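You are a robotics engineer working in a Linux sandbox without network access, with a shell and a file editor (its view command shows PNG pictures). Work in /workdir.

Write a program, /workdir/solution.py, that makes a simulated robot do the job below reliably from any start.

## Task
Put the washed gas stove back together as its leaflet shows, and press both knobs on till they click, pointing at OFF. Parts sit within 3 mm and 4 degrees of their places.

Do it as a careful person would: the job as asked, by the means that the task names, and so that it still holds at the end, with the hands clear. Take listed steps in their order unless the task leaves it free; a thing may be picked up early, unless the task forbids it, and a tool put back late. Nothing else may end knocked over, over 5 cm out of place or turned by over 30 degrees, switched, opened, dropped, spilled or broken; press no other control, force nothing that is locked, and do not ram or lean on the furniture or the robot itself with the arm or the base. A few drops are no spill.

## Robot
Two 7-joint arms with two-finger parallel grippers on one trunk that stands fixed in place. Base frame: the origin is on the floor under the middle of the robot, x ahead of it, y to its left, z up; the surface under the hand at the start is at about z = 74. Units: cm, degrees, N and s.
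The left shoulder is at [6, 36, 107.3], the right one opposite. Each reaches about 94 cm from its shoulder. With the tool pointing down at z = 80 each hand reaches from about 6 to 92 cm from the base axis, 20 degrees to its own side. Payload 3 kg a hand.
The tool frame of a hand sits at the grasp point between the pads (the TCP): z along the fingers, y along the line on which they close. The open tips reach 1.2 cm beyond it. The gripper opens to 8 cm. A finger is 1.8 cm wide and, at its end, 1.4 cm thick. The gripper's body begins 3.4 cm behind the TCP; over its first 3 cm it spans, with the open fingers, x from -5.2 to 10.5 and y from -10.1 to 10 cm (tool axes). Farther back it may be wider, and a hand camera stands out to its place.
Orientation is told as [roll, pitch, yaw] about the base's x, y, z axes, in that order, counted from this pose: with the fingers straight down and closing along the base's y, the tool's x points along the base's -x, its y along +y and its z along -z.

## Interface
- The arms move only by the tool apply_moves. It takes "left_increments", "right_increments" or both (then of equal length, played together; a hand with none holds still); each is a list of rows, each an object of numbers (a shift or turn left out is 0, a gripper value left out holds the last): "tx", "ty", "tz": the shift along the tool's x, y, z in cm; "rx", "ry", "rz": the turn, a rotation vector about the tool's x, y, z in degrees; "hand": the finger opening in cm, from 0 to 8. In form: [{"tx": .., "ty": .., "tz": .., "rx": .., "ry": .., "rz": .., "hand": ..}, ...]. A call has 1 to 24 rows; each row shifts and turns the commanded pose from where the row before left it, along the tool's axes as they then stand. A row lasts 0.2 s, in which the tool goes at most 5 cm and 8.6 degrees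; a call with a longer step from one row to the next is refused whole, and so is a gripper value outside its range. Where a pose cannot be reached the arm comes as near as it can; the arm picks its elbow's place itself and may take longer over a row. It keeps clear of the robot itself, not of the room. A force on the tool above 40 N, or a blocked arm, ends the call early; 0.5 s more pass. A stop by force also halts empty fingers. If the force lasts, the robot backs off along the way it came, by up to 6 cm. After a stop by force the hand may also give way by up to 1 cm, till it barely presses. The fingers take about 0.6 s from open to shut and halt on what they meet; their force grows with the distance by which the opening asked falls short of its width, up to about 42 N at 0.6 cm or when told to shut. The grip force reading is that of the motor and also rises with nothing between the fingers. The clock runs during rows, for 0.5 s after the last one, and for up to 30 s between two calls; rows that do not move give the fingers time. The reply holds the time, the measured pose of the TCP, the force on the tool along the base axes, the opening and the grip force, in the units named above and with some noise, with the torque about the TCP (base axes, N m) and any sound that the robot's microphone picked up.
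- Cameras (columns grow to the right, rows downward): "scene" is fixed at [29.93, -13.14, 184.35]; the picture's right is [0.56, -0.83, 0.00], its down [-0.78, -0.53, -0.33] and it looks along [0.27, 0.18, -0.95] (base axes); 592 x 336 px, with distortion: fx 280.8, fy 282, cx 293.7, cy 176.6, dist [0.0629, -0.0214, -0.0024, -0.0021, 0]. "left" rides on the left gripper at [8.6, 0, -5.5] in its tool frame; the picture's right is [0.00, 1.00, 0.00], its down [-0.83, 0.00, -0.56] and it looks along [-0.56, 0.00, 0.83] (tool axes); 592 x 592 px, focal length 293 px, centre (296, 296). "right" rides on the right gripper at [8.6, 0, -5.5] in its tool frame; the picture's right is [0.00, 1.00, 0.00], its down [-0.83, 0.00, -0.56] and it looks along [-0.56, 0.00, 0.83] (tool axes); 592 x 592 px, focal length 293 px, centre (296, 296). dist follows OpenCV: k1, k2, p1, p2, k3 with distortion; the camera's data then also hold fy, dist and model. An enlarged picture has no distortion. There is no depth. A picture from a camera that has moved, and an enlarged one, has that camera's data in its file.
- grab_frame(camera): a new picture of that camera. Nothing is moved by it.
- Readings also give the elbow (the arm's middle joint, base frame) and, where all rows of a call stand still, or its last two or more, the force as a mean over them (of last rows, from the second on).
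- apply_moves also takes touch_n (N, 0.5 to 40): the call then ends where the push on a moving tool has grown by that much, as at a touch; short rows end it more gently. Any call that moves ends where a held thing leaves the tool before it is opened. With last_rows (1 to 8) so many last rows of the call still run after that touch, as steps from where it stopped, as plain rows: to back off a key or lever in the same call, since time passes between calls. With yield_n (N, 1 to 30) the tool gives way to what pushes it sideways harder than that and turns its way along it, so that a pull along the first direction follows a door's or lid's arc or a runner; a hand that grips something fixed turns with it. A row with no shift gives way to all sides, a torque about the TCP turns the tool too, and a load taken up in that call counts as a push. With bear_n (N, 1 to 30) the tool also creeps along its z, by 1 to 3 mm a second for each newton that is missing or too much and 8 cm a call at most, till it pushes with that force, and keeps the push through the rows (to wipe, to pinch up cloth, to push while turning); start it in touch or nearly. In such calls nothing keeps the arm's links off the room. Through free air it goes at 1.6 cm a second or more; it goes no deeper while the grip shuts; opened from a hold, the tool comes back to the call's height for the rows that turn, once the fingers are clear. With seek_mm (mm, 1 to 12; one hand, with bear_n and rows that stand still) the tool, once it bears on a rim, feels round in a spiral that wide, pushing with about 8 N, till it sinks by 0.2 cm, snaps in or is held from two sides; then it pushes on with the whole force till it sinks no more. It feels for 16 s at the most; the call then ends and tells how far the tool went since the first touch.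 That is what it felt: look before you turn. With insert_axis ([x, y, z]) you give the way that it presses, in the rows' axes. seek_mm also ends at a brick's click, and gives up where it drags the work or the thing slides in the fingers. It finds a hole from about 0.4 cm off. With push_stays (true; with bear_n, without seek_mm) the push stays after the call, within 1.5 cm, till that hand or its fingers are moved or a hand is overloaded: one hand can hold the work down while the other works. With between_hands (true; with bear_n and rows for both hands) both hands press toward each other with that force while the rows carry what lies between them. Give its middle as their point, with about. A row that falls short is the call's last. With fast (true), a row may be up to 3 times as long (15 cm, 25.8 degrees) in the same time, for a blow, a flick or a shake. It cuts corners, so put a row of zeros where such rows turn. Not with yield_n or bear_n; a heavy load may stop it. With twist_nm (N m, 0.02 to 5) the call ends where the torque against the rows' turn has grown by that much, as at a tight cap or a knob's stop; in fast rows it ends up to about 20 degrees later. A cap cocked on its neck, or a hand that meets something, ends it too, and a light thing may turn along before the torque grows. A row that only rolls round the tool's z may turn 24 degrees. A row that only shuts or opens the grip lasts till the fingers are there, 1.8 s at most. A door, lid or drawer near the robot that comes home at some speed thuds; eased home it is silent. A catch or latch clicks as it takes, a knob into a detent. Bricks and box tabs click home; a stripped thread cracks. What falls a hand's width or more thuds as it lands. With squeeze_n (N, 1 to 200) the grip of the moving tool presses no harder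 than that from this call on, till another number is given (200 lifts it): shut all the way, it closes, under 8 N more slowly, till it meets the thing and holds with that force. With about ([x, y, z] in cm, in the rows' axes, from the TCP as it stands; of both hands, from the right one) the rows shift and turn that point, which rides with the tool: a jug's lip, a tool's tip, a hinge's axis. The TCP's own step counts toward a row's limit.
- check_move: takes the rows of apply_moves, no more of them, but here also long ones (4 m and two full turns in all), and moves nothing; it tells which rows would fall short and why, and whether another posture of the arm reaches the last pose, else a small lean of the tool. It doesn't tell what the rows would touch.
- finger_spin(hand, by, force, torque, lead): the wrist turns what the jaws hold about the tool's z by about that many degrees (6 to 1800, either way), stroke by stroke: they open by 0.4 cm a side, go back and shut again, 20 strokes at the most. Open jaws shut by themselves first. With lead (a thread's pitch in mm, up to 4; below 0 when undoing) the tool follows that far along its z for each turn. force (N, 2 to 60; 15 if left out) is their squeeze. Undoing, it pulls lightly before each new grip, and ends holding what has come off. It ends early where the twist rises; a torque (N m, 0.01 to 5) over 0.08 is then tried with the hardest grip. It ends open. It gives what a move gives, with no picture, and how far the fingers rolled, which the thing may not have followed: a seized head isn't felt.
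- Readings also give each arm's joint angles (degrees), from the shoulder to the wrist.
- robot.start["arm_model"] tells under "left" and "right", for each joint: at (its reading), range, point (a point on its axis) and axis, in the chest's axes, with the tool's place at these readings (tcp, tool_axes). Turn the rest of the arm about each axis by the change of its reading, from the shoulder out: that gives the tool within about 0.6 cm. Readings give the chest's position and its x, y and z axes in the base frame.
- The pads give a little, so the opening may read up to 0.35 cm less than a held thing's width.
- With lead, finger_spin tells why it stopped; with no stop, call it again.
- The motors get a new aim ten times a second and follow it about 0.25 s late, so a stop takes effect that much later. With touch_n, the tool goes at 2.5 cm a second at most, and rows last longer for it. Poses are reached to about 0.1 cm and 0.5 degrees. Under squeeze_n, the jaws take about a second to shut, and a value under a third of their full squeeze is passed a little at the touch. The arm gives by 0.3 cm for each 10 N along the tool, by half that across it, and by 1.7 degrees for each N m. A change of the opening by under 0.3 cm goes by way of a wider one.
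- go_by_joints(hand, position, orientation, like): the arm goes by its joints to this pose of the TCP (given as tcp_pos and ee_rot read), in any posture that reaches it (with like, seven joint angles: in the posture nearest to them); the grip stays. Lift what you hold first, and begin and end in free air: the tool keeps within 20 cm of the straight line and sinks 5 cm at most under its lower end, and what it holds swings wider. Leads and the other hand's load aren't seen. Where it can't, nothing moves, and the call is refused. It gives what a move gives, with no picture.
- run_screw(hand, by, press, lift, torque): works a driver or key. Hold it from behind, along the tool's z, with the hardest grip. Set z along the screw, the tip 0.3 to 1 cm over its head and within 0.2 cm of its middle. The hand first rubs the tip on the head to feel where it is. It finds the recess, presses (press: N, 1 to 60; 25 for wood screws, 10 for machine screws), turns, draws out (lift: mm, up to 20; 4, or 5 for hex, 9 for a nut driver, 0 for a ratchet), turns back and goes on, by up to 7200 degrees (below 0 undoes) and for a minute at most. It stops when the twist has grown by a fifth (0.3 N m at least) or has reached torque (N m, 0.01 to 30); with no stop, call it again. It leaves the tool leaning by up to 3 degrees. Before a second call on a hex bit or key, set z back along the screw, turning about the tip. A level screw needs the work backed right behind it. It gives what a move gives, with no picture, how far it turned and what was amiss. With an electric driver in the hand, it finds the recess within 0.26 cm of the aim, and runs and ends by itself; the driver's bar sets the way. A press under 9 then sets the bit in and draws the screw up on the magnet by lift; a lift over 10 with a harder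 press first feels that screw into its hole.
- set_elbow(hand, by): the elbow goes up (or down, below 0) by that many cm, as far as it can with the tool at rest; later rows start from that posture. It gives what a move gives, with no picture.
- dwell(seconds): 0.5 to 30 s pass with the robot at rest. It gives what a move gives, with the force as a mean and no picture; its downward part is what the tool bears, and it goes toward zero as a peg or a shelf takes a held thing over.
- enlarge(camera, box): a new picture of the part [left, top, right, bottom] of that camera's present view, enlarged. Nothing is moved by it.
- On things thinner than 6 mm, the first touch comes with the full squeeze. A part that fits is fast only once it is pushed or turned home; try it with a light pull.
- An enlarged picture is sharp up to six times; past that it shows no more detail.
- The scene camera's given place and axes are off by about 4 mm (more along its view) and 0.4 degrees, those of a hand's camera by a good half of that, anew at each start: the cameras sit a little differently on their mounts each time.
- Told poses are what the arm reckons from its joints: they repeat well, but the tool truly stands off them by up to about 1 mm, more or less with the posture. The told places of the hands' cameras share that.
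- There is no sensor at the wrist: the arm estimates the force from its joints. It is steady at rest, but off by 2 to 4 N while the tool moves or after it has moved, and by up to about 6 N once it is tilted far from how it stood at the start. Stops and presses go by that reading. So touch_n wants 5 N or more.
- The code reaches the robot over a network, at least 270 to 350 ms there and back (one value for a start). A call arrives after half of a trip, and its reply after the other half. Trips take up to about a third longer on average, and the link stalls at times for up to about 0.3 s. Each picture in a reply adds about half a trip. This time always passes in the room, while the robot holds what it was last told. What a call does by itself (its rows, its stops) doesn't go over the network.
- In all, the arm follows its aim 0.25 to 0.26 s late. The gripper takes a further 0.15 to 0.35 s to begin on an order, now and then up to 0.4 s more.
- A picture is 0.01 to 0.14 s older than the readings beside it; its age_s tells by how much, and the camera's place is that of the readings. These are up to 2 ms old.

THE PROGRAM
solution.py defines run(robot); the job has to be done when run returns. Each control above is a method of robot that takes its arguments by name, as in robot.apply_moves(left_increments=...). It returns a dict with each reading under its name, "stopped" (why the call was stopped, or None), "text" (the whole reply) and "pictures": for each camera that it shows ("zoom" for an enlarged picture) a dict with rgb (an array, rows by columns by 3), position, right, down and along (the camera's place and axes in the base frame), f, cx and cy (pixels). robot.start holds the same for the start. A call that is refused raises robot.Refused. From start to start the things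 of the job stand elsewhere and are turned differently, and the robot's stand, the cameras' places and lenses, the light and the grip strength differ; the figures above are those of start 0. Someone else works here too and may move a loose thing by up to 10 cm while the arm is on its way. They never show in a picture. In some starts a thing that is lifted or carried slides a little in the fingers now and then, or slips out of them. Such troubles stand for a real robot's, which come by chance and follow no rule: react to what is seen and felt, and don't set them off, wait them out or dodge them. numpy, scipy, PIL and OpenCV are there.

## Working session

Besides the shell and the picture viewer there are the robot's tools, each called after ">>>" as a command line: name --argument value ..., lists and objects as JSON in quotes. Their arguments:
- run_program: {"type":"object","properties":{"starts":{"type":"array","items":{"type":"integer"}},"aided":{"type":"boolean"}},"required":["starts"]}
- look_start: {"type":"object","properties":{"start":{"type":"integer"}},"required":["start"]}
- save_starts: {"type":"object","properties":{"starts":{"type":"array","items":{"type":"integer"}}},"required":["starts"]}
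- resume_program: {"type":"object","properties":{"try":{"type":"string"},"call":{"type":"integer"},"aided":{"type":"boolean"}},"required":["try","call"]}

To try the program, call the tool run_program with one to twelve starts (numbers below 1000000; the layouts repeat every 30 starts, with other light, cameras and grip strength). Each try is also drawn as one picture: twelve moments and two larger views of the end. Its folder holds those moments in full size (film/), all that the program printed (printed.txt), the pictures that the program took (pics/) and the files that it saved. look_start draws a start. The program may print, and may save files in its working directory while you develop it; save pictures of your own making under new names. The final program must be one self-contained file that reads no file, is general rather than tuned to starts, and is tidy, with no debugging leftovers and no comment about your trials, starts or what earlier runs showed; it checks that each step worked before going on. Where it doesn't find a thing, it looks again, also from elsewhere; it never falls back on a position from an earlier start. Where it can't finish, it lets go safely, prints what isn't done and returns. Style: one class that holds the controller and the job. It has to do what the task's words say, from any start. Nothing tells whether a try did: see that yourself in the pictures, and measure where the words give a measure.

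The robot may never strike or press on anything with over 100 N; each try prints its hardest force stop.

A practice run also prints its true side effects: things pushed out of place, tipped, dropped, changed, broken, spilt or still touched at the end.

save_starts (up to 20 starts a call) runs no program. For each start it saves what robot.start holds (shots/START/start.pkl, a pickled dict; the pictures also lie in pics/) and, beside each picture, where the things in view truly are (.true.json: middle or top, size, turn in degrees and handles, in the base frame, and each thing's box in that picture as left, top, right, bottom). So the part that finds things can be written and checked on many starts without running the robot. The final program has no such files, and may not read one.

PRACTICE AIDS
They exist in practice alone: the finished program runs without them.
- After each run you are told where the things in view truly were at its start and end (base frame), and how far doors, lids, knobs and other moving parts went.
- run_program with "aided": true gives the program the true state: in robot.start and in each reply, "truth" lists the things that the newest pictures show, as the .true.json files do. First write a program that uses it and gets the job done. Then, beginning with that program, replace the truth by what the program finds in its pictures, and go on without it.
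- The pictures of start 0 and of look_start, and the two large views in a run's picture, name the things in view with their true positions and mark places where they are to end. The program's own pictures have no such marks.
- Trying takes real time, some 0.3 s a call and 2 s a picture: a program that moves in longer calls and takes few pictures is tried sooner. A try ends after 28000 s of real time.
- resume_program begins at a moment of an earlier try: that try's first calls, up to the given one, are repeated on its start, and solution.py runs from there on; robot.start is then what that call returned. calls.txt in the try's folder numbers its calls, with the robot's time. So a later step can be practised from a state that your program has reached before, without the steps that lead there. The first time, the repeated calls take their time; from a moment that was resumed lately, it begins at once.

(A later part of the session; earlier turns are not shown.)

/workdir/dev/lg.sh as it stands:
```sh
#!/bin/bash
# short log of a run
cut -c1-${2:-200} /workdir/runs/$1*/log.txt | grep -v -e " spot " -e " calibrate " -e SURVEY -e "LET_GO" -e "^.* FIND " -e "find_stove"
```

```bash
cd /workdir && cut -c1-210 runs/010_start12/log.txt | awk -F'[][ ]' '$2>=215 && $2<=235'; echo; cut -c1-210 runs/010_start9/log.txt | awk -F'[][ ]' '$2>=208 && $2<=222'
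```

```text
[217 571s]    fit 73 check knob [65, 66] (54.05 6.68 81.50 h0.1 l0.0) -> (54.10 6.72 81.61 h0.6 l1.2) q0.81 TRUE [54.1, 6.6, 82.8] h0 l0 foot 81.7
[217 571s]    fit 74 inspect knob [65, 66] (54.10 6.72 81.61 h0.6 l1.2) -> (54.09 6.72 81.61 h0.5 l1.2) q0.89 TRUE [54.1, 6.6, 82.8] h0 l0 foot 81.7
[217 571s]    fit 75 inspect knob [65, 66] (54.10 6.72 81.61 h0.6 l1.2) -> (54.09 6.72 81.61 h0.5 l1.2) q0.89 TRUE [54.1, 6.6, 82.8] h0 l0 foot 81.7
[217 571s] CHECK left knob => (-11.20 10.64 7.81 h0.4 l1.2)  cpu 1
[217 571s] FIT_PART knob (-11.25 10.60 7.70 h0.0 l0.0) => None  cpu 8
[217 571s]    fit 76 spot knob [0, 1] (56.73 37.50 73.80 h156.0 l0.0) -> (56.62 37.45 73.81 h153.9 l0.0) q0.61 TRUE [40.3, 34.1, 75.1] h-137 l0 foot 74.0
[217 571s]    fit 77 spot knob [0, 1] (92.20 -19.80 73.80 h118.0 l0.0) -> (92.38 -20.06 73.83 h117.7 l0.0) q0.41 TRUE [54.1, 6.6, 82.8] h0 l0 foot 81.7
[217 571s]    fit 78 spot knob [0, 1] (94.77 -6.31 73.80 h-26.0 l0.0) -> (95.07 -5.87 73.79 h-26.1 l0.0) q0.41 TRUE [54.1, 6.6, 82.8] h0 l0 foot 81.7
[217 571s]    fit 79 spot knob [2, 3] (92.44 -16.00 73.90 h166.0 l0.0) -> (92.43 -15.99 73.89 h166.0 l0.0) q0.41 TRUE [54.1, 6.6, 82.8] h0 l0 foot 81.7
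[222 590s] LOOK_FOR knob [56.62 37.45 73.81] => None  cpu 3
[226 599s] SURVEY left 36 => None  cpu 0
[226 599s]    fit 80 spot knob [69, 70] (40.37 34.21 73.80 h-138.0 l0.0) -> (40.33 34.23 73.82 h-137.3 l0.0) q0.65 TRUE [40.3, 34.1, 75.1] h-137 l0 foot 74.0
[230 608s]    fit 81 spot knob [71, 72] (40.33 34.23 73.80 h-136.0 l0.0) -> (40.31 34.22 73.83 h-136.0 l0.0) q0.72 TRUE [40.3, 34.1, 75.1] h-137 l0 foot 74.0
[230 608s] LOOK_FOR knob [40.33 34.23 73.82] => (40.31 34.22 73.83 h-136.0 l0.0)  cpu 2
[230 608s] FIND knob [] => (40.31 34.22 73.83 h-136.0 l0.0)  cpu 12
[230 608s] PLAN knob (40.31 34.22 73.83 h-136.0 l0.0) => [left (0.00 0.00 1.99 h165.0 l8.0)]  cpu 0
[232 616s]    fit 82 take knob [73] (40.31 34.22 73.83 h-136.0 l0.0) -> (40.28 34.21 73.84 h-136.1 l0.0) q0.76 TRUE [40.3, 34.1, 75.1] h-137 l0 foot 74.0
[235 624s] TAKE left knob => (-0.22 0.03 2.01 h164.7 l8.1)  cpu 0

[209 543s]    fit 71 check knob [63, 64] (54.06 6.48 81.51 h0.0 l0.0) -> (54.09 6.49 81.59 h-0.0 l1.1) q0.77 TRUE [54.1, 6.6, 82.8] h0 l0 foot 81.7
[209 543s]    fit 72 inspect knob [63, 64] (54.09 6.49 81.59 h-0.0 l1.1) -> (54.07 6.49 81.59 h0.2 l1.1) q0.89 TRUE [54.1, 6.6, 82.8] h0 l0 foot 81.7
[209 543s]    fit 73 inspect knob [63, 64] (54.09 6.49 81.59 h-0.0 l1.1) -> (54.07 6.49 81.59 h0.2 l1.1) q0.89 TRUE [54.1, 6.6, 82.8] h0 l0 foot 81.7
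[209 543s] CHECK left knob => (-11.22 10.61 7.78 h0.2 l1.1)  cpu 1
[209 543s] FIT_PART knob (-11.25 10.60 7.70 h0.0 l0.0) => None  cpu 8
[209 543s]    fit 74 spot knob [0, 1] (70.43 36.16 73.81 h-92.0 l0.0) -> (70.52 36.24 73.82 h-93.1 l0.0) q0.60 TRUE [54.9, 38.7, 75.1] h100 l0 foot 74.0
[209 543s]    fit 75 spot knob [0, 1] (55.08 38.70 73.81 h110.0 l0.0) -> (55.01 38.59 73.82 h107.5 l0.0) q0.58 TRUE [54.9, 38.7, 75.1] h100 l0 foot 74.0
[209 543s]    fit 76 spot knob [2, 3] (92.72 -4.85 74.03 h-142.0 l0.0) -> (92.59 -5.04 74.01 h-141.8 l0.0) q0.44 TRUE [54.1, 6.6, 82.8] h0 l0 foot 81.7
[209 543s]    fit 77 spot knob [2, 3] (101.98 4.78 74.03 h24.0 l0.0) -> (101.97 4.84 74.03 h24.0 l0.0) q0.40 TRUE [54.1, 6.6, 82.8] h0 l0 foot 81.7
[209 543s]    fit 78 spot knob [2, 3] (101.36 -2.64 74.03 h0.0 l0.0) -> (101.31 -2.46 74.03 h0.0 l0.0) q0.47 TRUE [54.1, 6.6, 82.8] h0 l0 foot 81.7
[213 555s] LOOK_FOR knob [70.52 36.24 73.82] => None  cpu 2
[217 563s]    fit 79 spot knob [67, 68] (55.01 38.59 73.81 h104.0 l0.0) -> (54.96 38.58 73.84 h101.7 l0.0) q0.71 TRUE [54.9, 38.7, 75.1] h100 l0 foot 74.0
[217 563s] LOOK_FOR knob [55.01 38.59 73.82] => (54.96 38.58 73.84 h101.7 l0.0)  cpu 2
[217 563s] FIND knob [] => (54.96 38.58 73.84 h101.7 l0.0)  cpu 9
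[217 563s] PLAN knob (54.96 38.58 73.84 h101.7 l0.0) => [left (0.00 0.00 1.90 h180.0 l0.0)]  cpu 0
[219 571s]    fit 80 take knob [69] (54.96 38.58 73.84 h101.7 l0.0) -> (54.91 38.58 73.85 h101.3 l0.0) q0.66 TRUE [54.9, 38.7, 75.1] h100 l0 foot 74.0
[222 578s] TAKE left knob => (-0.04 0.06 1.92 h-179.8 l0.4)  cpu 0
```

```bash
cd /workdir && grep -h "CALIBRATE" runs/00[89]*/log.txt runs/010*/log.txt | cut -c1-140; grep -h "PICK.*knob" runs/00[89]*/log.txt runs/010*/log.txt | cut -c1-140
```

```text
[23 60s] CALIBRATE right => True (65.37 11.07 73.84 h0.0 l0.0) mount [-0.09 -0.04 -0.03] [ 0.07 -0.14  0.14] cpu 15
[37 135s] CALIBRATE left => True (65.24 10.92 73.81 h-0.0 l0.0) mount [ 0.18  0.19 -0.16] [-0.18 -0.14  0.01] cpu 47
[23 58s] CALIBRATE right => True (65.41 -4.09 73.95 h-0.1 l0.0) mount [ 0.07 -0.03  0.34] [-0.24 -0.33  0.38] cpu 15
[23 58s] CALIBRATE right => True (65.24 6.13 73.95 h-0.1 l0.0) mount [-0.15  0.01  0.2 ] [-0.34 -0.06  0.22] cpu 3
[37 101s] CALIBRATE left => True (65.31 5.95 73.85 h-0.0 l0.0) mount [0.1  0.07 0.28] [-0.34 -0.04  0.2 ] cpu 60
[23 56s] CALIBRATE right => True (65.30 -4.13 73.94 h-0.0 l0.0) mount [ 0.12 -0.29  0.07] [ 0.07 -0.06  0.03] cpu 4
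[37 99s] CALIBRATE left => True (65.22 -3.99 73.79 h-0.0 l0.0) mount [0.11 0.2  0.07] [-0.12  0.16 -0.  ] cpu 15
[23 89s] CALIBRATE right => True (65.15 -3.97 73.90 h0.0 l0.0) mount [-0.12  0.01 -0.27] [-0.15 -0.02  0.02] cpu 62
[37 134s] CALIBRATE left => True (65.36 -4.00 73.83 h0.1 l0.0) mount [-0.11 -0.01  0.  ] [-0.13 -0.04  0.02] cpu 3
[23 62s] CALIBRATE right => True (70.29 -3.89 73.96 h-0.1 l0.0) mount [ 0.12 -0.02  0.22] [ 0.18 -0.18  0.06] cpu 61
[37 137s] CALIBRATE left => True (70.36 -4.06 73.80 h0.2 l0.0) mount [ 0.06 -0.23  0.13] [-0.32 -0.03 -0.09] cpu 3
[23 57s] CALIBRATE right => True (75.50 10.83 73.80 h-0.1 l0.0) mount [-0.04 -0.11 -0.5 ] [-0.18 -0.19  0.19] cpu 4
[23 57s] CALIBRATE right => True (75.33 0.88 73.88 h0.1 l0.0) mount [ 0.03 -0.03 -0.03] [-0.01  0.01 -0.13] cpu 4
[25 61s] CALIBRATE right => True (65.41 -4.08 73.89 h-0.1 l0.0) mount [ 0.06 -0.02  0.38] [-0.17 -0.31  0.36] cpu 3
[39 101s] CALIBRATE left => True (65.29 -4.05 73.84 h0.1 l0.0) mount [ 0.07 -0.03  0.16] [-0.27  0.05 -0.  ] cpu 3
[25 60s] CALIBRATE right => True (65.32 -4.13 73.96 h0.2 l0.0) mount [ 0.08 -0.33  0.05] [-0.03  0.03 -0.16] cpu 3
[39 101s] CALIBRATE left => True (65.22 -3.98 73.80 h-0.0 l0.0) mount [0.11 0.16 0.04] [-0.2   0.16 -0.01] cpu 3
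[25 62s] CALIBRATE right => True (65.38 5.86 73.90 h0.2 l0.0) mount [-0.11  0.36  0.13] [-0.12 -0.19  0.11] cpu 3
[39 103s] CALIBRATE left => True (65.31 6.02 73.97 h0.4 l0.0) mount [-0.08 -0.01 -0.06] [ 0.04 -0.01 -0.29] cpu 3
[24 58s] CALIBRATE right => True (75.50 10.81 73.90 h-0.3 l0.0) mount [-0.07 -0.06 -0.59] [-0.18 -0.17  0.36] cpu 3
[39 101s] CALIBRATE left => True (75.22 10.93 73.91 h0.1 l0.0) mount [ 0.24  0.1  -0.13] [ 0.13  0.02 -0.05] cpu 3
[27 68s] CALIBRATE right => None (70.37 0.93 73.92 h0.1 l0.0) mount [-0.14  0.07 -0.28] [ 0.1   0.07 -0.17] cpu 3
[41 109s] CALIBRATE left => None (70.25 0.87 73.86 h0.1 l0.0) mount [-0.    0.06 -0.08] [ 0.16 -0.08 -0.11] cpu 3
[27 66s] CALIBRATE right => None (65.24 6.13 73.88 h-0.3 l0.0) mount [-0.1  -0.06  0.27] [-0.44 -0.2   0.37] cpu 3
[41 107s] CALIBRATE left => None (65.30 5.96 73.76 h0.2 l0.0) mount [0.07 0.01 0.35] [-0.33  0.07  0.04] cpu 3
[27 66s] CALIBRATE right => None (65.20 -4.05 73.90 h-0.2 l0.0) mount [ 0.07 -0.07  0.05] [-0.03 -0.01 -0.15] cpu 3
[41 107s] CALIBRATE left => None (65.32 -3.90 73.80 h0.1 l0.0) mount [-0.05 -0.27  0.27] [-0.16  0.08 -0.03] cpu 3
[27 66s] CALIBRATE right => None (65.50 0.94 73.99 h-0.1 l0.0) mount [ 0.32  0.2  -0.15] [ 0.21 -0.05  0.1 ] cpu 3
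[41 107s] CALIBRATE left => None (65.24 0.81 73.79 h-0.2 l0.0) mount [-0.26 -0.09  0.33] [ 0.3  -0.38  0.19] cpu 3
[27 66s] CALIBRATE right => None (75.32 0.87 73.91 h-0.0 l0.0) mount [ 0.07 -0.04 -0.07] [-0.08 -0.12 -0.02] cpu 3
[41 106s] CALIBRATE left => None (75.31 0.94 73.86 h-0.1 l0.0) mount [-0.02 -0.3   0.49] [ 0.1  -0.26 -0.21] cpu 3
[27 66s] CALIBRATE right => None (65.42 -3.91 74.03 h0.0 l0.0) mount [-0.35  0.16 -0.57] [ 0.17  0.22 -0.08] cpu 3
[41 106s] CALIBRATE left => None (65.31 -4.12 73.81 h0.0 l0.0) mount [-0.14 -0.03  0.15] [-0.38 -0.14 -0.08] cpu 3
[229 742s] PICK left knob => (0.04 0.06 1.93 h-45.0 l0.1) tool (68.90 48.96 79.13 h-54.1 l0.1) w 3.01 J [-10, 40, -2, 105, 2, 36, -67] cpu 0
[327 1109s] PICK left knob => (-0.57 0.01 2.05 h-104.8 l15.9) tool (37.20 46.70 79.33 h-61.0 l15.9) w 3.07 J [-14, 8, -6, 161, -49, 20, -33]
[358 1207s] PICK right knob => (-0.02 -0.07 1.98 h89.9 l0.2) tool (54.07 0.39 87.01 h85.7 l1.6) w 3.04 J [47, 25, -10, 117, 5, 37, -52] cpu 
[389 1307s] PICK right knob => (-0.02 -0.09 1.89 h74.8 l0.1) tool (54.11 0.52 86.87 h79.1 l1.5) w 3.10 J [57, 27, -20, 116, 13, 38, -50] cpu
[420 1407s] PICK right knob => (0.01 -0.08 1.94 h75.1 l0.3) tool (54.19 0.49 86.93 h78.7 l1.3) w 3.10 J [68, 30, -32, 116, 22, 40, -56] cpu 
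[451 1510s] PICK right knob => (-0.06 -0.07 1.88 h75.2 l0.4) tool (54.09 0.38 86.94 h79.2 l1.0) w 3.10 J [80, 34, -44, 115, 34, 44, -64] cpu
[482 1606s] PICK right knob => (0.01 -0.05 1.88 h75.4 l0.4) tool (54.15 0.50 86.95 h79.1 l0.1) w 3.10 J [158, -52, -114, 111, -58, 58, -7] c
[513 1702s] PICK right knob => (0.04 -0.07 1.91 h74.9 l0.3) tool (54.11 0.48 86.90 h78.5 l1.6) w 3.10 J [151, -74, -99, 111, -80, 76, 1] cpu
[544 1786s] PICK right knob => (0.04 -0.10 1.91 h74.9 l0.1) tool (54.09 0.63 86.85 h83.3 l3.5) w 3.07 J [150, -73, -100, 111, -77, 71, -5] c
[266 895s] PICK left knob => (-0.34 -0.03 1.98 h-30.1 l8.2) tool (44.77 40.63 79.33 h-61.1 l8.2) w 3.10 J [-3, 13, -5, 154, -22, 18, -47] cp
[288 968s] PICK left knob => (-0.00 -0.06 1.89 h-89.9 l0.3) tool (60.92 39.10 79.17 h-125.7 l0.3) w 3.04 J [-3, 29, 0, 126, 1, 26, -129] cpu
[216 716s] PICK left knob => (-0.00 -0.00 1.94 h-90.0 l0.2) tool (56.14 36.94 79.20 h-19.3 l0.2) w 3.04 J [-2, 24, 1, 136, 0, 20, -20] cpu 0
[237 781s] PICK left knob => (-0.29 0.02 1.95 h-0.2 l8.0) tool (49.50 36.31 79.33 h-30.7 l8.1) w 3.11 J [1, 18, -1, 144, -8, 26, -23] cpu 0
[227 600s] PICK right knob => (-0.01 -0.05 1.90 h-180.0 l0.4) tool (37.84 29.35 79.23 h57.1 l0.4) w 3.12 J [36, 62, 39, 78, -43, 56, 28] cpu
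[257 679s] PICK right knob => (-0.00 -0.05 1.86 h0.0 l0.4) tool (41.03 21.29 79.25 h105.0 l0.4) w 3.12 J [25, 53, 40, 95, -43, 48, -22] cpu 
[211 592s] PICK left knob => (-0.24 0.04 2.00 h-164.9 l8.0) tool (46.70 32.63 79.22 h-13.1 l8.0) w 3.53 J [-14, 16, 16, 148, -14, 25, 2] cpu
[237 653s] PICK left knob => (-0.03 0.00 1.86 h-0.3 l0.1) tool (61.40 35.64 79.18 h-19.2 l0.1) w 3.53 J [-14, 30, 13, 125, -14, 27, -9] cpu 
[218 576s] PICK left knob => (0.03 0.07 1.85 h179.8 l0.1) tool (67.77 46.48 79.29 h3.4 l0.1) w 3.10 J [-12, 37, 2, 109, -3, 34, -4] cpu 0
[260 686s] PICK right knob => (0.01 -0.03 1.87 h-0.0 l0.4) tool (33.88 31.63 79.34 h97.8 l0.4) w 3.10 J [41, 62, 38, 76, -42, 56, -10] cpu 0
[210 550s] PICK left knob => (-0.01 -0.03 1.89 h-179.9 l0.2) tool (66.27 53.47 79.24 h-45.7 l0.2) w 3.12 J [-27, 38, 11, 108, -12, 35, -54] 
[233 609s] PICK left knob => (0.05 0.01 1.92 h-179.9 l0.2) tool (82.24 46.28 79.30 h18.9 l0.2) w 3.12 J [-12, 62, 7, 62, -7, 56, 14] cpu 0
[212 578s] PICK left knob => None tool (48.10 21.08 79.40 h-49.9 l8.0) w 5.27 J [-3, 20, 20, 141, -24, 29, -11] cpu 0
[228 631s] PICK left knob => (-0.01 0.01 1.89 h-30.4 l0.4) tool (51.94 25.78 79.20 h-74.5 l0.5) w 3.09 J [-9, 22, 18, 141, -19, 19, -48] cpu
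[254 693s] PICK left knob => (-0.04 -0.01 2.06 h0.2 l1.1) tool (62.83 45.10 79.41 h-125.6 l1.1) w 3.09 J [-28, 33, 18, 120, -21, 29, -120] c
[200 528s] PICK left knob => (-0.06 -0.01 1.87 h0.0 l0.1) tool (61.21 40.11 79.15 h-36.6 l0.1) w 3.71 J [-18, 30, 13, 125, -14, 26, -31] cpu
[227 603s] PICK left knob => (0.03 -0.03 1.94 h-15.1 l0.2) tool (54.01 16.57 86.79 h4.1 l1.3) w 3.04 J [7, 15, 15, 135, -9, 30, 33] cpu 0
[251 656s] PICK left knob => (0.01 -0.00 1.94 h179.8 l0.4) tool (73.64 37.57 79.10 h-78.9 l0.4) w 3.55 J [-16, 46, 17, 96, -19, 41, -69] cpu
[204 540s] PICK left knob => (0.01 0.06 1.92 h179.8 l0.1) tool (56.61 37.41 79.20 h-29.1 l0.1) w 3.13 J [-20, 25, 16, 135, -18, 22, -18] cpu
[236 626s] PICK left knob => (-0.22 0.03 2.01 h164.7 l8.1) tool (40.32 34.16 79.29 h28.6 l7.9) w 3.03 J [-30, 11, 29, 161, -4, 17, 32] cpu 0
[244 671s] PICK left knob => (-0.04 -0.01 1.92 h179.9 l0.3) tool (59.76 38.77 79.22 h-2.6 l0.3) w 3.11 J [-9, 27, 5, 129, -5, 24, -2] cpu 0
[267 733s] PICK left knob => (0.08 0.02 1.93 h-0.1 l0.3) tool (52.28 37.35 79.16 h-67.7 l0.4) w 3.11 J [-19, 21, 14, 143, -16, 18, -58] cpu 
[241 650s] PICK left knob => (-0.03 0.04 2.02 h-0.3 l0.3) tool (60.59 44.74 79.22 h-98.6 l0.4) w 3.12 J [-31, 31, 20, 125, -23, 28, -92] cpu
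[261 700s] PICK left knob => None tool (73.66 44.20 80.03 h-76.3 l0.1) w 5.30 J [-20, 46, 15, 94, -16, 42, -74] cpu 0
[277 753s] PICK left knob => (-0.04 -0.04 1.90 h15.2 l0.4) tool (73.62 44.24 79.23 h-47.6 l0.9) w 3.52 J [-17, 45, 11, 95, -11, 40, -48] cpu
[198 520s] PICK left knob => (-0.00 0.03 1.88 h0.1 l0.0) tool (70.42 36.26 79.25 h-103.2 l0.1) w 3.11 J [-19, 42, 20, 104, -22, 38, -90] cpu
[223 580s] PICK left knob => (-0.04 0.06 1.92 h-179.8 l0.4) tool (54.86 38.64 79.24 h-78.5 l0.4) w 3.11 J [-8, 22, 4, 138, -6, 19, -77] cpu 
```

```bash
cd /workdir && cat > dev/q2.py <<'EOF'
import re,glob,sys,numpy as np,collections
S=collections.defaultdict(list)
for f in sorted(sum([glob.glob('runs/%s*/log.txt'%r) for r in sys.argv[1:]],[])):
    for l in open(f):
        m=re.search(r'fit \d+ (\w+) ([a-z ]+) \[.*-> \(([-\d.]+) ([-\d.]+) ([-\d.]+) h[-\d.]+ l([\d.]+)\) q([\d.]+) TRUE \[([-\d.]+), ([-\d.]+), ([-\d.]+)\] h-?\d+ l(\d+) foot ([\d.]+)',l)
        if m and m[1] in('take','pick','check','in_hand') and float(m[7])>0.5 and int(m[11])<2:
            S[m[1] if m[1]!='pick' else 'take',m[2]].append([float(m[3])-float(m[8]),float(m[4])-float(m[9]),float(m[5])-float(m[12])])
for k in sorted(S):
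    a=np.array(S[k]); print(k,len(a),a.mean(0).round(2),a.std(0).round(2))
EOF
python3 dev/q2.py 008 009 010; grep -h "stopped in row" runs/00[89]*/log.txt runs/010*/log.txt | wc -l; grep -h -A1 "as much as was asked" runs/00[89]*/log.txt runs/010*/log.txt | grep -v "^--" | sed 's/the force on the tool changed by as much as was asked; the commanded pose now li\?//' | cut -c1-150 | head -150
```

```text
('check', 'burner base') 6 [-0.05 -0.06 -0.13] [0.02 0.11 0.03]
('check', 'crown') 6 [ 0.02 -0.04  0.01] [0.15 0.11 0.07]
('check', 'crown cover') 6 [ 0.03 -0.04  0.01] [0.09 0.1  0.07]
('check', 'drip ring') 6 [-0.   -0.06 -0.13] [0.02 0.11 0.03]
('check', 'flame ring') 6 [-0.04 -0.05 -0.13] [0.05 0.11 0.05]
('check', 'knob') 13 [-0.03 -0.04 -0.12] [0.03 0.09 0.05]
('check', 'pan support') 6 [ 0.06  0.01 -0.14] [0.13 0.11 0.04]
('check', 'ring cover') 6 [ 0.03 -0.01  0.01] [0.11 0.11 0.07]
('in_hand', 'burner base') 15 [-0.01 -0.05 -0.13] [0.09 0.08 0.06]
('in_hand', 'crown') 16 [ 0.04 -0.06  0.  ] [0.09 0.08 0.06]
('in_hand', 'crown cover') 18 [ 0.04 -0.05  0.03] [0.14 0.09 0.07]
('in_hand', 'drip ring') 14 [-0.05 -0.02 -0.05] [0.06 0.07 0.09]
('in_hand', 'flame ring') 17 [-0.02 -0.03 -0.07] [0.05 0.07 0.06]
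('in_hand', 'knob') 70 [ 0.04 -0.03 -0.06] [0.08 0.07 0.07]
('in_hand', 'pan support') 11 [-0.01 -0.01 -0.  ] [0.12 0.1  0.06]
('in_hand', 'ring cover') 19 [ 0.04 -0.07  0.03] [0.12 0.11 0.05]
('take', 'burner base') 14 [-0.02 -0.03 -0.15] [0.05 0.07 0.06]
('take', 'crown') 14 [ 0.07  0.01 -0.08] [0.1  0.1  0.05]
('take', 'crown cover') 14 [ 0.07 -0.02 -0.06] [0.09 0.1  0.05]
('take', 'drip ring') 16 [-0.03 -0.03 -0.12] [0.05 0.07 0.05]
('take', 'flame ring') 15 [-0.01 -0.04 -0.12] [0.06 0.06 0.05]
('take', 'knob') 35 [ 0.03 -0.01 -0.15] [0.05 0.1  0.05]
('take', 'pan support') 14 [ 0.01 -0.02 -0.11] [0.09 0.09 0.07]
('take', 'ring cover') 15 [ 0.05 -0.03 -0.03] [0.1  0.12 0.06]
91
[51 195s]   ! apply_moves stopped in row 16 (left hand):  heard None [] [69.53, 13.26, 82.16] [-0.4, 0.8, 0.2] w 0.31
[51 195s] LOWER left drip ring => True tool (69.53 13.26 82.16 h-59.8 l0.4) w 0.31 J [12, 41, 9, 97, -9, 43, -35] cpu 0
[81 278s]   ! apply_moves stopped in row 14 (left hand):  heard None [] [68.94, 13.07, 83.0] [0.8, 0.1, -0.6] w 0.47
[81 278s] LOWER left burner base => True tool (68.94 13.07 83.00 h-60.2 l0.3) w 0.47 J [10, 40, 11, 98, -11, 43, -34] cpu 0
[132 426s]   ! apply_moves stopped in row 15 (right hand): the force on the tool changed by as much as was asked; the commanded pose now  heard None [
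[132 426s] LOWER right ring cover => True tool (61.80 11.07 84.94 h90.1 l0.2) w 2.39 J [38, 47, 2, 80, -2, 52, -49] cpu 0
[213 694s]   ! apply_moves stopped in row 16 (left hand):  heard None [] [69.03, 7.2, 86.07] [0.9, 1.2, -2.4] w 0.59
[213 694s] LOWER left pan support => True tool (69.03 7.20 86.07 h-44.8 l0.3) w 0.59 J [23, 40, 1, 93, -2, 48, -19] cpu 0
[235 758s]   ! apply_moves stopped in row 14 (left hand):  heard snap [] [53.75, 21.97, 83.46] [2.4, 0.9, -4.4] w 3.01
[236 760s] LOWER left knob => True tool (53.75 21.97 83.46 h-55.1 l1.0) w 3.01 J [13, 17, 3, 138, -4, 26, -35] cpu 0
[334 1130s]   ! apply_moves stopped in row 16 (left hand):  heard snap [] [54.07, 0.3, 83.73] [0.8, 0.2, -1.2] w 3.04
[335 1132s] LOWER left knob => True tool (54.08 0.31 83.73 h-104.0 l12.5) w 3.04 J [20, 33, 20, 110, -29, 49, -45] cpu 0
[364 1223s]   ! apply_moves stopped in row 15 (right hand): the force on the tool changed by as much as was asked; the commanded pose now  heard snap 
[365 1226s] LOWER right knob => True tool (54.06 0.43 83.56 h94.5 l0.4) w 3.01 J [44, 30, -6, 115, 6, 36, -61] cpu 0
[395 1321s]   ! apply_moves stopped in row 14 (right hand): the force on the tool changed by as much as was asked; the commanded pose now  heard snap 
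[396 1324s] LOWER right knob => True tool (54.08 0.49 83.44 h78.9 l1.0) w 3.10 J [54, 31, -17, 114, 16, 37, -52] cpu 0
[426 1423s]   ! apply_moves stopped in row 14 (right hand): the force on the tool changed by as much as was asked; the commanded pose now  heard snap 
[427 1425s] LOWER right knob => True tool (54.10 0.52 83.50 h79.5 l1.4) w 3.10 J [64, 33, -28, 113, 25, 40, -59] cpu 0
[457 1524s]   ! apply_moves stopped in row 14 (right hand): the force on the tool changed by as much as was asked; the commanded pose now  heard snap 
[458 1526s] LOWER right knob => True tool (54.06 0.43 83.48 h78.9 l0.9) w 3.10 J [76, 39, -41, 113, 37, 44, -66] cpu 0
[488 1620s]   ! apply_moves stopped in row 14 (right hand): the force on the tool changed by as much as was asked; the commanded pose now  heard snap 
[489 1622s] LOWER right knob => True tool (54.14 0.57 83.46 h79.5 l1.9) w 3.10 J [161, -56, -117, 109, -59, 58, -8] cpu 0
[519 1716s]   ! apply_moves stopped in row 14 (right hand): the force on the tool changed by as much as was asked; the commanded pose now  heard snap 
[520 1719s] LOWER right knob => True tool (54.13 0.55 83.49 h79.4 l0.9) w 3.10 J [153, -76, -102, 109, -80, 75, -1] cpu 0
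[552 1804s]   ! apply_moves stopped in row 14 (right hand): the force on the tool changed by as much as was asked; the commanded pose now  heard snap 
[553 1806s] LOWER right knob => True tool (54.10 0.72 83.48 h82.1 l2.6) w 3.07 J [152, -74, -104, 110, -77, 70, -4] cpu 0
[45 176s]   ! apply_moves stopped in row 7 (left hand):  heard None [] [59.89, 27.68, 76.33] [-0.5, -0.2, 1.6] w 0.96
[46 179s] PICK left drip ring => None tool (59.90 27.67 79.84 h-60.4 l0.1) w 0.96 J [1, 27, 7, 127, -7, 26, -46] cpu 0
[64 232s]   ! apply_moves stopped in row 15 (right hand): the force on the tool changed by as much as was asked; the commanded pose now  heard None []
[64 232s] LOWER right drip ring => True tool (60.62 -2.59 82.43 h75.4 l1.1) w 0.29 J [20, 36, 12, 107, -13, 38, -35] cpu 0
[107 357s]   ! apply_moves stopped in row 15 (left hand):  heard None [] [68.96, -2.98, 84.14] [0.2, -0.8, -0.8] w 1.6
[107 357s] LOWER left flame ring => True tool (68.96 -2.98 84.14 h-74.4 l0.5) w 1.60 J [18, 52, 19, 76, -19, 55, -33] cpu 0
[132 433s]   ! apply_moves stopped in row 16 (right hand): the force on the tool changed by as much as was asked; the commanded pose now  heard None [
[132 433s] LOWER right ring cover => True tool (61.71 -3.69 85.11 h89.9 l32.3) w 2.50 J [40, 44, -4, 86, -24, 72, -41] cpu 0
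[249 836s]   ! apply_moves stopped in row 15 (right hand): the force on the tool changed by as much as was asked; the commanded pose now  heard None [
[249 836s] LOWER right pan support => True tool (68.87 -0.39 86.15 h44.7 l0.4) w 0.58 J [26, 45, 4, 84, -3, 52, -13] cpu 0
[270 907s]   ! apply_moves stopped in row 13 (left hand):  heard None [] [54.08, 6.65, 83.78] [4.8, -1.8, -1.4] w 3.1
[271 910s]   ! apply_moves  heard snap [] [54.1, 6.59, 83.5] [0.5, 0.0, 9.2] w 3.1
[295 988s]   ! apply_moves stopped in row 14 (left hand):  heard snap [] [54.1, -14.6, 83.46] [1.0, -2.9, -2.5] w 3.04
[296 990s] LOWER left knob => True tool (54.09 -14.60 83.46 h-92.0 l0.8) w 3.04 J [40, 44, 8, 90, -7, 48, -42] cpu 0
[63 232s]   ! apply_moves stopped in row 16 (right hand): the force on the tool changed by as much as was asked; the commanded pose now  heard None []
[63 232s] LOWER right drip ring => True tool (65.67 -2.77 82.13 h74.8 l0.3) w 0.32 J [17, 43, 14, 95, -14, 44, -37] cpu 0
[86 303s]   ! apply_moves stopped in row 13 (left hand):  heard None [] [66.14, -4.05, 83.0] [0.3, -1.2, 0.1] w 0.42
[86 303s] LOWER left burner base => False tool (66.14 -4.05 83.00 h-90.1 l0.1) w 0.42 J [20, 49, 18, 83, -17, 51, -47] cpu 0
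[113 383s]   ! apply_moves stopped in row 14 (left hand):  heard None [] [66.63, -5.05, 84.24] [-0.8, -0.1, -1.0] w 1.57
[113 383s] LOWER left flame ring => True tool (66.63 -5.05 84.24 h-74.6 l0.5) w 1.57 J [21, 50, 18, 79, -18, 53, -31] cpu 0
[134 448s]   ! apply_moves stopped in row 16 (right hand): the force on the tool changed by as much as was asked; the commanded pose now  heard None [
[134 448s] LOWER right ring cover => True tool (66.92 -2.98 84.92 h74.6 l0.1) w 2.42 J [20, 41, 10, 93, -9, 47, -41] cpu 0
[199 666s]   ! apply_moves stopped in row 16 (right hand): the force on the tool changed by as much as was asked; the commanded pose now  heard None [
[199 666s] LOWER right pan support => True tool (66.76 -7.51 86.47 h44.9 l8.2) w 0.59 J [22, 33, 3, 106, 2, 33, -22] cpu 0
[220 729s]   ! apply_moves stopped in row 15 (left hand):  heard snap [] [59.1, 6.49, 83.55] [-0.4, -0.1, -0.8] w 3.02
[221 732s] LOWER left knob => True tool (59.10 6.50 83.55 h-89.5 l0.7) w 3.02 J [12, 31, 17, 114, -14, 38, -51] cpu 0
[241 795s]   ! apply_moves stopped in row 15 (left hand):  heard snap [] [59.16, -14.62, 83.53] [-1.7, 0.8, -0.4] w 3.11
[242 798s] LOWER left knob => True tool (59.16 -14.62 83.53 h-0.5 l8.7) w 3.11 J [36, 54, 10, 70, -2, 62, 42] cpu 0
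[49 140s]   ! apply_moves stopped in row 10 (left hand):  heard None [] [60.61, 25.04, 76.07] [0.3, -0.9, -0.4] w 0.99
[51 143s] PICK left drip ring => (0.17 -4.81 2.17 h-59.8 l0.1) tool (60.61 25.06 79.57 h-59.8 l0.0) w 0.31 J [-10, 31, 20, 124, -22, 28, -34] cpu 0
[141 373s]   ! apply_moves stopped in row 14 (right hand): the force on the tool changed by as much as was asked; the commanded pose now  heard None [
[141 373s] LOWER right ring cover => True tool (61.93 -2.98 85.08 h74.7 l8.1) w 2.44 J [6, 41, 30, 97, -30, 56, -25] cpu 0
[236 618s]   ! apply_moves stopped in row 14 (right hand): the force on the tool changed by as much as was asked; the commanded pose now  heard snap [
[236 618s] LOWER right knob => True tool (54.01 6.54 83.45 h-178.8 l0.6) w 3.12 J [-10, 58, 60, 102, -59, 58, -107] cpu 0
[262 692s]   ! apply_moves stopped in row 14 (right hand): the force on the tool changed by as much as was asked; the commanded pose now  heard snap [
[262 692s] LOWER right knob => True tool (54.10 -14.66 83.45 h1.1 l1.2) w 3.12 J [-4, 23, 26, 131, -18, 31, 35] cpu 0
[55 156s]   ! apply_moves stopped in row 16 (left hand):  heard None [] [69.98, -2.76, 82.11] [0.1, 0.0, 1.6] w 0.34
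[55 156s] LOWER left drip ring => True tool (69.98 -2.76 82.11 h-75.3 l0.6) w 0.34 J [14, 58, 25, 71, -26, 57, -32] cpu 0
[118 310s]   ! apply_moves stopped in row 14 (right hand): the force on the tool changed by as much as was asked; the commanded pose now  heard None [
[118 310s] LOWER right ring cover => True tool (68.79 -4.90 84.95 h74.9 l0.6) w 2.42 J [1, 48, 32, 88, -30, 53, -32] cpu 0
[220 612s]   ! apply_moves stopped in row 14 (left hand):  heard snap [] [54.28, 6.64, 83.48] [5.0, 0.7, 1.0] w 3.5
[220 612s] LOWER left knob => True tool (54.28 6.64 83.48 h-162.5 l7.0) w 3.50 J [-5, 30, 36, 124, -43, 34, -100] cpu 0
[246 673s]   ! apply_moves stopped in row 14 (left hand):  heard snap [] [54.04, -14.64, 83.3] [1.2, -0.9, 0.2] w 3.53
[246 673s] LOWER left knob => True tool (54.04 -14.64 83.30 h19.0 l1.4) w 3.53 J [32, 45, 17, 90, -14, 48, 73] cpu 0
[54 151s]   ! apply_moves stopped in row 15 (left hand):  heard None [] [69.95, 7.37, 82.2] [-2.2, -0.9, 1.9] w 0.33
[54 151s] LOWER left drip ring => True tool (69.95 7.37 82.20 h-74.5 l0.1) w 0.33 J [1, 49, 28, 89, -28, 49, -35] cpu 0
[98 260s]   ! apply_moves stopped in row 15 (left hand):  heard None [] [61.55, 5.74, 84.61] [-0.6, -2.0, -0.9] w 1.57
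[98 260s] LOWER left flame ring => True tool (61.55 5.74 84.61 h-89.6 l30.1) w 1.57 J [18, 43, 21, 90, -40, 74, -33] cpu 0
[124 334s]   ! apply_moves stopped in row 15 (right hand): the force on the tool changed by as much as was asked; the commanded pose now  heard None [
[124 334s] LOWER right ring cover => True tool (61.83 6.95 84.89 h75.3 l0.1) w 2.38 J [25, 44, 16, 89, -14, 49, -30] cpu 0
[200 532s]   ! apply_moves stopped in row 16 (right hand): the force on the tool changed by as much as was asked; the commanded pose now  heard None [
[200 532s] LOWER right pan support => True tool (61.69 2.25 86.28 h45.0 l0.2) w 0.60 J [24, 37, 12, 98, -10, 46, -4] cpu 0
[224 593s]   ! apply_moves stopped in row 11 (left hand):  heard None [] [54.09, 16.58, 84.49] [0.8, -0.1, 1.7] w 3.1
[224 593s] LOWER left knob => False tool (54.09 16.58 84.49 h179.7 l0.4) w 3.10 J [-20, 24, 40, 132, -29, 32, -138] cpu 0
[230 605s]   ! apply_moves stopped in row 11 (left hand):  heard None [] [54.09, 16.54, 84.5] [0.6, 1.3, 2.7] w 3.1
[231 608s]   ! apply_moves stopped in row 4 (left hand): it sank and bears again, or is held from two sides; the commanded pose is now th heard snap [
[265 699s]   ! apply_moves stopped in row 13 (right hand): the force on the tool changed by as much as was asked; the commanded pose now  heard snap [
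[265 699s] LOWER right knob => True tool (54.02 -4.63 83.52 h0.4 l1.1) w 3.10 J [7, 29, 26, 121, -20, 36, 46] cpu 0
[53 142s]   ! apply_moves stopped in row 15 (left hand):  heard None [] [70.69, 9.73, 82.2] [1.5, 0.5, 0.3] w 0.29
[53 142s] LOWER left drip ring => True tool (70.69 9.73 82.20 h-74.7 l0.5) w 0.29 J [0, 48, 27, 90, -28, 48, -37] cpu 0
[121 318s]   ! apply_moves stopped in row 15 (right hand): the force on the tool changed by as much as was asked; the commanded pose now  heard None [
[121 318s] LOWER right ring cover => True tool (74.10 7.54 85.27 h164.4 l24.4) w 2.40 J [16, 62, 31, 66, -59, 53, -100] cpu 0
[194 511s]   ! apply_moves stopped in row 14 (left hand):  heard None [] [71.61, 14.6, 86.21] [-0.2, -0.8, -1.7] w 0.6
[194 511s] LOWER left pan support => True tool (71.61 14.60 86.21 h-44.8 l0.5) w 0.60 J [2, 41, 19, 94, -17, 48, -17] cpu 0
[216 565s]   ! apply_moves stopped in row 14 (left hand):  heard snap [] [64.1, 21.56, 83.5] [4.5, 0.4, -1.1] w 3.12
[216 565s] LOWER left knob => True tool (64.10 21.56 83.50 h179.4 l0.3) w 3.12 J [-24, 37, 39, 115, -35, 41, -144] cpu 0
[239 627s]   ! apply_moves stopped in row 14 (left hand):  heard snap [] [64.14, 0.38, 83.52] [4.2, -2.7, -0.5] w 3.12
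[239 627s] LOWER left knob => True tool (64.14 0.38 83.52 h179.8 l0.6) w 3.12 J [-4, 51, 43, 93, -41, 53, -126] cpu 0
[57 163s]   ! apply_moves stopped in row 16 (left hand):  heard None [] [74.42, 3.28, 82.16] [0.0, -0.1, 1.2] w 0.32
[57 163s] LOWER left drip ring => True tool (74.42 3.28 82.16 h-59.5 l0.1) w 0.32 J [10, 59, 24, 68, -24, 58, -23] cpu 0
[97 263s]   ! apply_moves stopped in row 15 (left hand):  heard None [] [66.65, -0.0, 84.33] [0.3, -1.8, -2.3] w 1.57
[97 263s] LOWER left flame ring => True tool (66.65 0.00 84.33 h-74.4 l8.0) w 1.57 J [5, 46, 29, 94, -22, 41, -33] cpu 0
[118 320s]   ! apply_moves stopped in row 14 (right hand): the force on the tool changed by as much as was asked; the commanded pose now  heard None [
[118 320s] LOWER right ring cover => True tool (66.96 1.99 85.05 h75.7 l0.9) w 2.37 J [9, 50, 30, 83, -28, 55, -29] cpu 0
[198 542s]   ! apply_moves stopped in row 15 (right hand): the force on the tool changed by as much as was asked; the commanded pose now  heard None [
[198 542s] LOWER right pan support => True tool (66.64 -2.62 86.20 h45.0 l0.1) w 0.59 J [15, 41, 16, 93, -14, 49, -8] cpu 0
[233 643s]   ! apply_moves stopped in row 14 (left hand):  heard snap [] [59.13, 11.47, 83.48] [1.5, -1.6, -1.2] w 3.09
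[233 643s] LOWER left knob => True tool (59.13 11.47 83.48 h-31.6 l0.9) w 3.09 J [7, 29, 18, 119, -14, 35, 2] cpu 0
[252 689s]   ! apply_moves stopped in row 9 (left hand):  heard None [] [62.87, 45.12, 75.95] [-0.3, 0.1, -1.0] w 5.29
[253 691s] TAKE left knob => (-0.04 -0.01 2.06 h0.2 l1.1)  cpu 0
[264 716s]   ! apply_moves stopped in row 15 (left hand):  heard snap [] [59.09, -9.68, 83.59] [0.5, -1.4, 0.1] w 3.0
[264 716s] LOWER left knob => True tool (59.09 -9.68 83.59 h18.5 l1.8) w 3.00 J [33, 44, 8, 89, -6, 48, 62] cpu 0
[56 155s]   ! apply_moves stopped in row 15 (left hand):  heard None [] [70.05, 7.11, 82.14] [-2.1, 0.1, -2.0] w 0.31
[56 155s] LOWER left drip ring => True tool (70.05 7.11 82.14 h-75.1 l8.1) w 0.31 J [7, 51, 24, 82, -30, 59, -34] cpu 0
[119 312s]   ! apply_moves stopped in row 16 (right hand): the force on the tool changed by as much as was asked; the commanded pose now  heard None [
[119 312s] LOWER right ring cover => True tool (68.27 4.07 85.07 h59.5 l16.0) w 2.46 J [5, 49, 32, 91, -26, 33, -15] cpu 0
[205 540s]   ! apply_moves stopped in row 15 (left hand):  heard snap [] [54.04, 16.61, 83.28] [-3.9, 2.7, 2.9] w 3.55
[205 540s] LOWER left knob => True tool (54.04 16.61 83.28 h0.1 l1.4) w 3.55 J [4, 20, 16, 133, -10, 29, 29] cpu 0
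[235 618s]   ! apply_moves stopped in row 15 (left hand):  heard snap [] [53.95, 16.71, 83.6] [-0.8, 0.3, -4.1] w 3.04
[235 618s] LOWER left knob => True tool (53.95 16.71 83.60 h-20.2 l4.4) w 3.04 J [3, 19, 18, 136, -9, 22, 7] cpu 0
[99 266s]   ! apply_moves stopped in row 16 (left hand):  heard None [] [68.33, -1.88, 84.33] [1.0, -0.8, -2.0] w 1.63
[99 266s] LOWER left flame ring => True tool (68.33 -1.88 84.33 h-60.1 l23.9) w 1.63 J [9, 45, 24, 100, -8, 18, -30] cpu 0
[122 328s]   ! apply_moves stopped in row 14 (right hand): the force on the tool changed by as much as was asked; the commanded pose now  heard None [
[122 328s] LOWER right ring cover => True tool (62.11 -2.32 85.14 h59.2 l23.4) w 2.45 J [2, 35, 27, 118, -8, 11, -29] cpu 0
[210 556s]   ! apply_moves stopped in row 14 (left hand):  heard snap [] [54.05, 6.61, 83.45] [2.4, 0.7, -1.8] w 3.13
[210 556s] LOWER left knob => True tool (54.05 6.61 83.45 h-178.9 l0.4) w 3.13 J [-14, 34, 45, 122, -39, 39, -122] cpu 0
[55 152s]   ! apply_moves stopped in row 7 (left hand):  heard None [] [43.82, 32.37, 76.2] [-0.4, -0.8, 1.9] w 0.86
[56 154s] TAKE left drip ring => None  cpu 0
[74 211s]   ! apply_moves stopped in row 7 (left hand):  heard None [] [42.58, 34.64, 76.17] [-0.5, -0.8, 0.0] w 0.81
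[75 213s] TAKE left drip ring => None  cpu 0
[97 282s]   ! apply_moves stopped in row 15 (left hand):  heard None [] [69.98, 2.02, 82.18] [-1.3, -2.3, 0.4] w 0.31
[97 282s] LOWER left drip ring => True tool (69.98 2.02 82.18 h-75.2 l8.2) w 0.31 J [12, 56, 25, 73, -30, 63, -31] cpu 0
[137 381s]   ! apply_moves stopped in row 14 (left hand):  heard None [] [68.95, 1.8, 84.15] [-1.6, -2.0, -1.0] w 1.58
[137 381s] LOWER left flame ring => True tool (68.95 1.80 84.15 h-75.2 l0.2) w 1.58 J [10, 48, 24, 84, -22, 52, -35] cpu 0
[162 450s]   ! apply_moves stopped in row 15 (right hand): the force on the tool changed by as much as was asked; the commanded pose now  heard None [
[162 450s] LOWER right ring cover => True tool (61.87 1.19 85.21 h90.0 l24.1) w 2.38 J [19, 49, 26, 80, -39, 76, -33] cpu 0
[226 624s]   ! apply_moves stopped in row 16 (right hand): the force on the tool changed by as much as was asked; the commanded pose now  heard None [
[226 624s] LOWER right pan support => True tool (69.13 4.71 86.25 h45.1 l0.5) w 0.58 J [24, 51, 13, 73, -12, 57, -7] cpu 0
[250 688s]   ! apply_moves stopped in row 14 (left hand):  heard snap [] [54.05, 11.53, 83.45] [-0.4, -1.3, -1.3] w 3.11
[250 688s] LOWER left knob => True tool (54.05 11.53 83.45 h-179.9 l0.6) w 3.11 J [-13, 28, 38, 128, -31, 34, -132] cpu 0
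[273 749s]   ! apply_moves stopped in row 14 (left hand):  heard snap [] [54.22, -9.69, 83.42] [-0.2, 0.3, -0.6] w 3.11
[273 749s] LOWER left knob => True tool (54.22 -9.69 83.42 h-1.5 l1.3) w 3.11 J [27, 40, 18, 99, -17, 45, 52] cpu 0
[59 162s]   ! apply_moves stopped in row 14 (left hand):  heard None [] [70.79, -0.36, 82.08] [-0.4, 0.3, 0.3] w 0.31
[59 162s] LOWER left drip ring => True tool (70.79 -0.36 82.08 h-75.4 l0.6) w 0.31 J [17, 54, 17, 75, -18, 54, -37] cpu 0
[95 249s]   ! apply_moves stopped in row 4 (left hand):  heard None [] [84.82, 46.83, 78.34] [1.4, 2.5, 2.0] w 2.79
[96 251s] TAKE left flame ring => None  cpu 0
[110 297s]   ! apply_moves stopped in row 7 (left hand):  heard None [] [83.78, 43.96, 77.07] [-1.2, 1.4, -0.5] w 2.84
[111 299s] TAKE left flame ring => None  cpu 0
[246 664s]   ! apply_moves stopped in row 14 (left hand):  heard snap [] [64.06, 11.45, 83.58] [-1.3, 1.3, -0.9] w 3.12
[246 664s] LOWER left knob => True tool (64.06 11.45 83.58 h-0.4 l1.2) w 3.12 J [10, 34, 14, 108, -12, 41, 30] cpu 0
[260 698s]   ! apply_moves stopped in row 6 (left hand):  heard None [] [73.75, 44.11, 76.56] [-1.2, 0.7, 0.5] w 5.3
[261 700s] TAKE left knob => None  cpu 0
[287 775s]   ! apply_moves stopped in row 15 (left hand):  heard snap [] [64.07, -9.73, 83.37] [-2.8, 1.8, -2.2] w 3.52
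[287 775s] LOWER left knob => True tool (64.07 -9.73 83.37 h18.2 l0.9) w 3.52 J [32, 52, 8, 76, -8, 54, 60] cpu 0
```

```bash
cd /workdir && dev/lg.sh 010_start10 200 | awk -F'[][ ]' '$2>=128 && $2<=165' | grep -v spot_fallen; grep -h -i -E "heard|sound|snap|pop" runs/010_start11/calls.txt | head; grep -h -o "heard [a-z ,]*" runs/*/log.txt | sort | uniq -c
```

```text
[128 342s] LOOK_FOR crown [ 71.06 -39.84  73.92] => (71.08 -39.82 73.91 h-0.0 l0.0)  cpu 1
[128 342s] PLAN crown (71.08 -39.82 73.91 h-0.0 l0.0) => [right (0.00 0.00 3.60 h30.0 l0.0)]  cpu 2
[130 349s]    fit 43 take crown [42] (71.08 -39.82 73.91 h-0.0 l0.0) -> (71.09 -39.80 73.91 h-0.0 l0.0) q0.81 TRUE [71.0, -39.8, 75.7] h177 l0 foot 74.0
[133 357s] TAKE right crown => (0.01 0.03 3.58 h29.9 l0.2)  cpu 0
[134 359s] PICK right crown => (0.01 0.03 3.58 h29.9 l0.2) tool (71.06 -39.80 80.92 h29.9 l0.2) w 3.99 J [-17, 40, 15, 103, -15, 39, -24] cpu 0
[135 362s]   ! apply_moves stopped in row 9 (right hand): the held thing left the tool; the commanded pose is now the measured one heard None [] [71.06, -36.59, 90.47] [-0.2, 1.0, 1.3] w 0.0
[135 362s]   travel failed right (70.39 0.94 88.40 h75.0 l0.2) (71.06 -36.59 90.47 h33.4 l0.2) [-18.7, 30.2, 20.0, 103.9, -13.4, 48.0, -25.6] 2.3223899237367163e-13
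[135 362s] LINE_UP right crown => [(0.01 0.03 3.58 h29.9 l0.2) None] tool (71.06 -36.59 90.47 h33.4 l0.2) w 0.00 J [-19, 30, 20, 104, -13, 48, -26] cpu 0
[137 366s] PUT right crown => [ 71.04 -36.58  86.89]  cpu 0
[137 366s] BRING crown (71.08 -39.82 73.91 h-0.0 l0.0) => [right [[ 71.04 -36.58  86.89] [ 71.08 -39.82  73.91]]]  cpu 2
[147 397s]    fit 69 inspect crown [46, 47] (71.77 -41.31 73.91 h-0.0 l0.0) -> (71.72 -41.28 73.98 h-0.1 l0.2) q0.81 TRUE [71.7, -41.2, 75.7] h177 l0 foot 74.0
[147 397s]    fit 70 inspect crown [46, 47] (71.76 -41.29 73.96 h0.3 l0.5) -> (71.72 -41.28 73.97 h0.3 l0.2) q0.81 TRUE [71.7, -41.2, 75.7] h177 l0 foot 74.0
[147 397s]    fit 71 inspect crown [46, 47] (71.73 -41.30 77.36 h36.4 l179.5) -> (71.72 -41.29 77.38 h128.0 l179.8) q0.81 TRUE [71.7, -41.2, 75.7] h177 l0 foot 74.0
[147 397s]    fit 72 inspect crown [46, 47] (71.75 -41.29 73.96 h-0.7 l0.3) -> (71.72 -41.28 73.98 h-0.8 l0.2) q0.81 TRUE [71.7, -41.2, 75.7] h177 l0 foot 74.0
[147 397s]    fit 73 inspect crown [46, 47] (71.76 -41.29 73.96 h89.5 l0.5) -> (71.72 -41.28 73.98 h89.4 l0.2) q0.80 TRUE [71.7, -41.2, 75.7] h177 l0 foot 74.0
[147 397s]    fit 74 inspect crown [46, 47] (71.50 -41.40 73.97 h29.5 l4.4) -> (71.72 -41.28 73.98 h29.6 l0.2) q0.80 TRUE [71.7, -41.2, 75.7] h177 l0 foot 74.0
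[147 397s]    fit 75 inspect crown [46, 47] (71.77 -41.29 73.96 h179.5 l0.6) -> (71.72 -41.28 73.97 h179.5 l0.2) q0.81 TRUE [71.7, -41.2, 75.7] h177 l0 foot 74.0
[147 397s]    fit 76 inspect crown [46, 47] (71.77 -41.28 73.96 h-91.0 l0.7) -> (71.72 -41.28 73.97 h-90.9 l0.2) q0.80 TRUE [71.7, -41.2, 75.7] h177 l0 foot 74.0
[147 397s]    fit 77 inspect crown [46, 47] (71.74 -41.28 77.36 h-171.2 l174.9) -> (71.72 -41.29 77.38 h-43.6 l179.9) q0.80 TRUE [71.7, -41.2, 75.7] h177 l0 foot 74.0
[147 397s]    fit 78 inspect crown [46, 47] (71.73 -41.30 77.36 h-157.3 l179.7) -> (71.72 -41.29 77.38 h-35.0 l179.8) q0.81 TRUE [71.7, -41.2, 75.7] h177 l0 foot 74.0
[147 397s] LOOK_FOR crown [ 71.04 -36.58  86.89] => (71.72 -41.28 73.97 h179.5 l0.2)  cpu 13
[147 397s] PLAN crown (71.72 -41.28 73.97 h179.5 l0.2) => [right (0.00 0.00 3.60 h-135.0 l0.0)]  cpu 2
[149 406s]    fit 79 take crown [48] (71.72 -41.28 73.97 h179.5 l0.2) -> (71.74 -41.27 73.95 h179.5 l0.2) q0.75 TRUE [71.7, -41.2, 75.7] h177 l0 foot 74.0
[152 414s] TAKE right crown => (0.06 0.05 3.63 h-135.1 l0.1)  cpu 0
[153 416s] PICK right crown => (0.06 0.05 3.63 h-135.1 l0.1) tool (71.78 -41.29 81.06 h44.4 l0.3) w 4.05 J [-21, 42, 18, 101, -18, 41, -38] cpu 0
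[156 424s]    fit 80 in_hand crown [49] (70.17 0.95 84.69 h-134.9 l0.4) -> (70.33 0.83 84.72 h-134.6 l0.8) q0.85 TRUE [70.3, 0.9, 86.5] h-137 l0 foot 84.7
[156 424s]    held (70.33 0.83 84.72 h-134.8 l0.8) TRUE [70.3, 0.9, 86.5] h-137 l0 foot 84.7 change (-0.03 0.19 0.03 h0.0 l0.9)
[156 424s] LINE_UP right crown => [(0.17 -0.10 3.60 h-135.1 l1.0) [1.0 (70.37 0.93 81.32 h-134.9 l0.0) 1.0]] tool (70.26 1.01 88.32 h90.0 l0.5) w 4.05 J [9, 51, 30, 75, -26, 61, -48] cpu 0
[158 430s] LOWER right crown => True tool (70.32 1.07 86.07 h90.0 l0.7) w 4.05 J [9, 53, 29, 75, -26, 58, -48] cpu 0
[160 434s] PUT right crown => [70.4   0.94 82.46]  cpu 0
[160 434s] BRING crown (71.72 -41.28 73.97 h179.5 l0.2) => [right [[70.4   0.94 82.46] [ 71.72 -41.28  73.97]]]  cpu 3
[164 441s]    fit 81 check crown [50, 51] (70.37 0.93 81.32 h0.1 l0.0) -> (70.40 0.92 81.43 h0.1 l0.2) q0.81 TRUE [70.3, 1.0, 83.1] h-137 l0 foot 81.4
[164 441s] CHECK right crown => (0.04 -0.01 7.51 h-0.0 l0.2)  cpu 1
[164 441s] FIT_PART crown (0.00 0.00 7.40 h0.0 l0.0) => None  cpu 23
     69 heard 
      8 heard pop 
     34 heard snap 
      1 heard thud 
```

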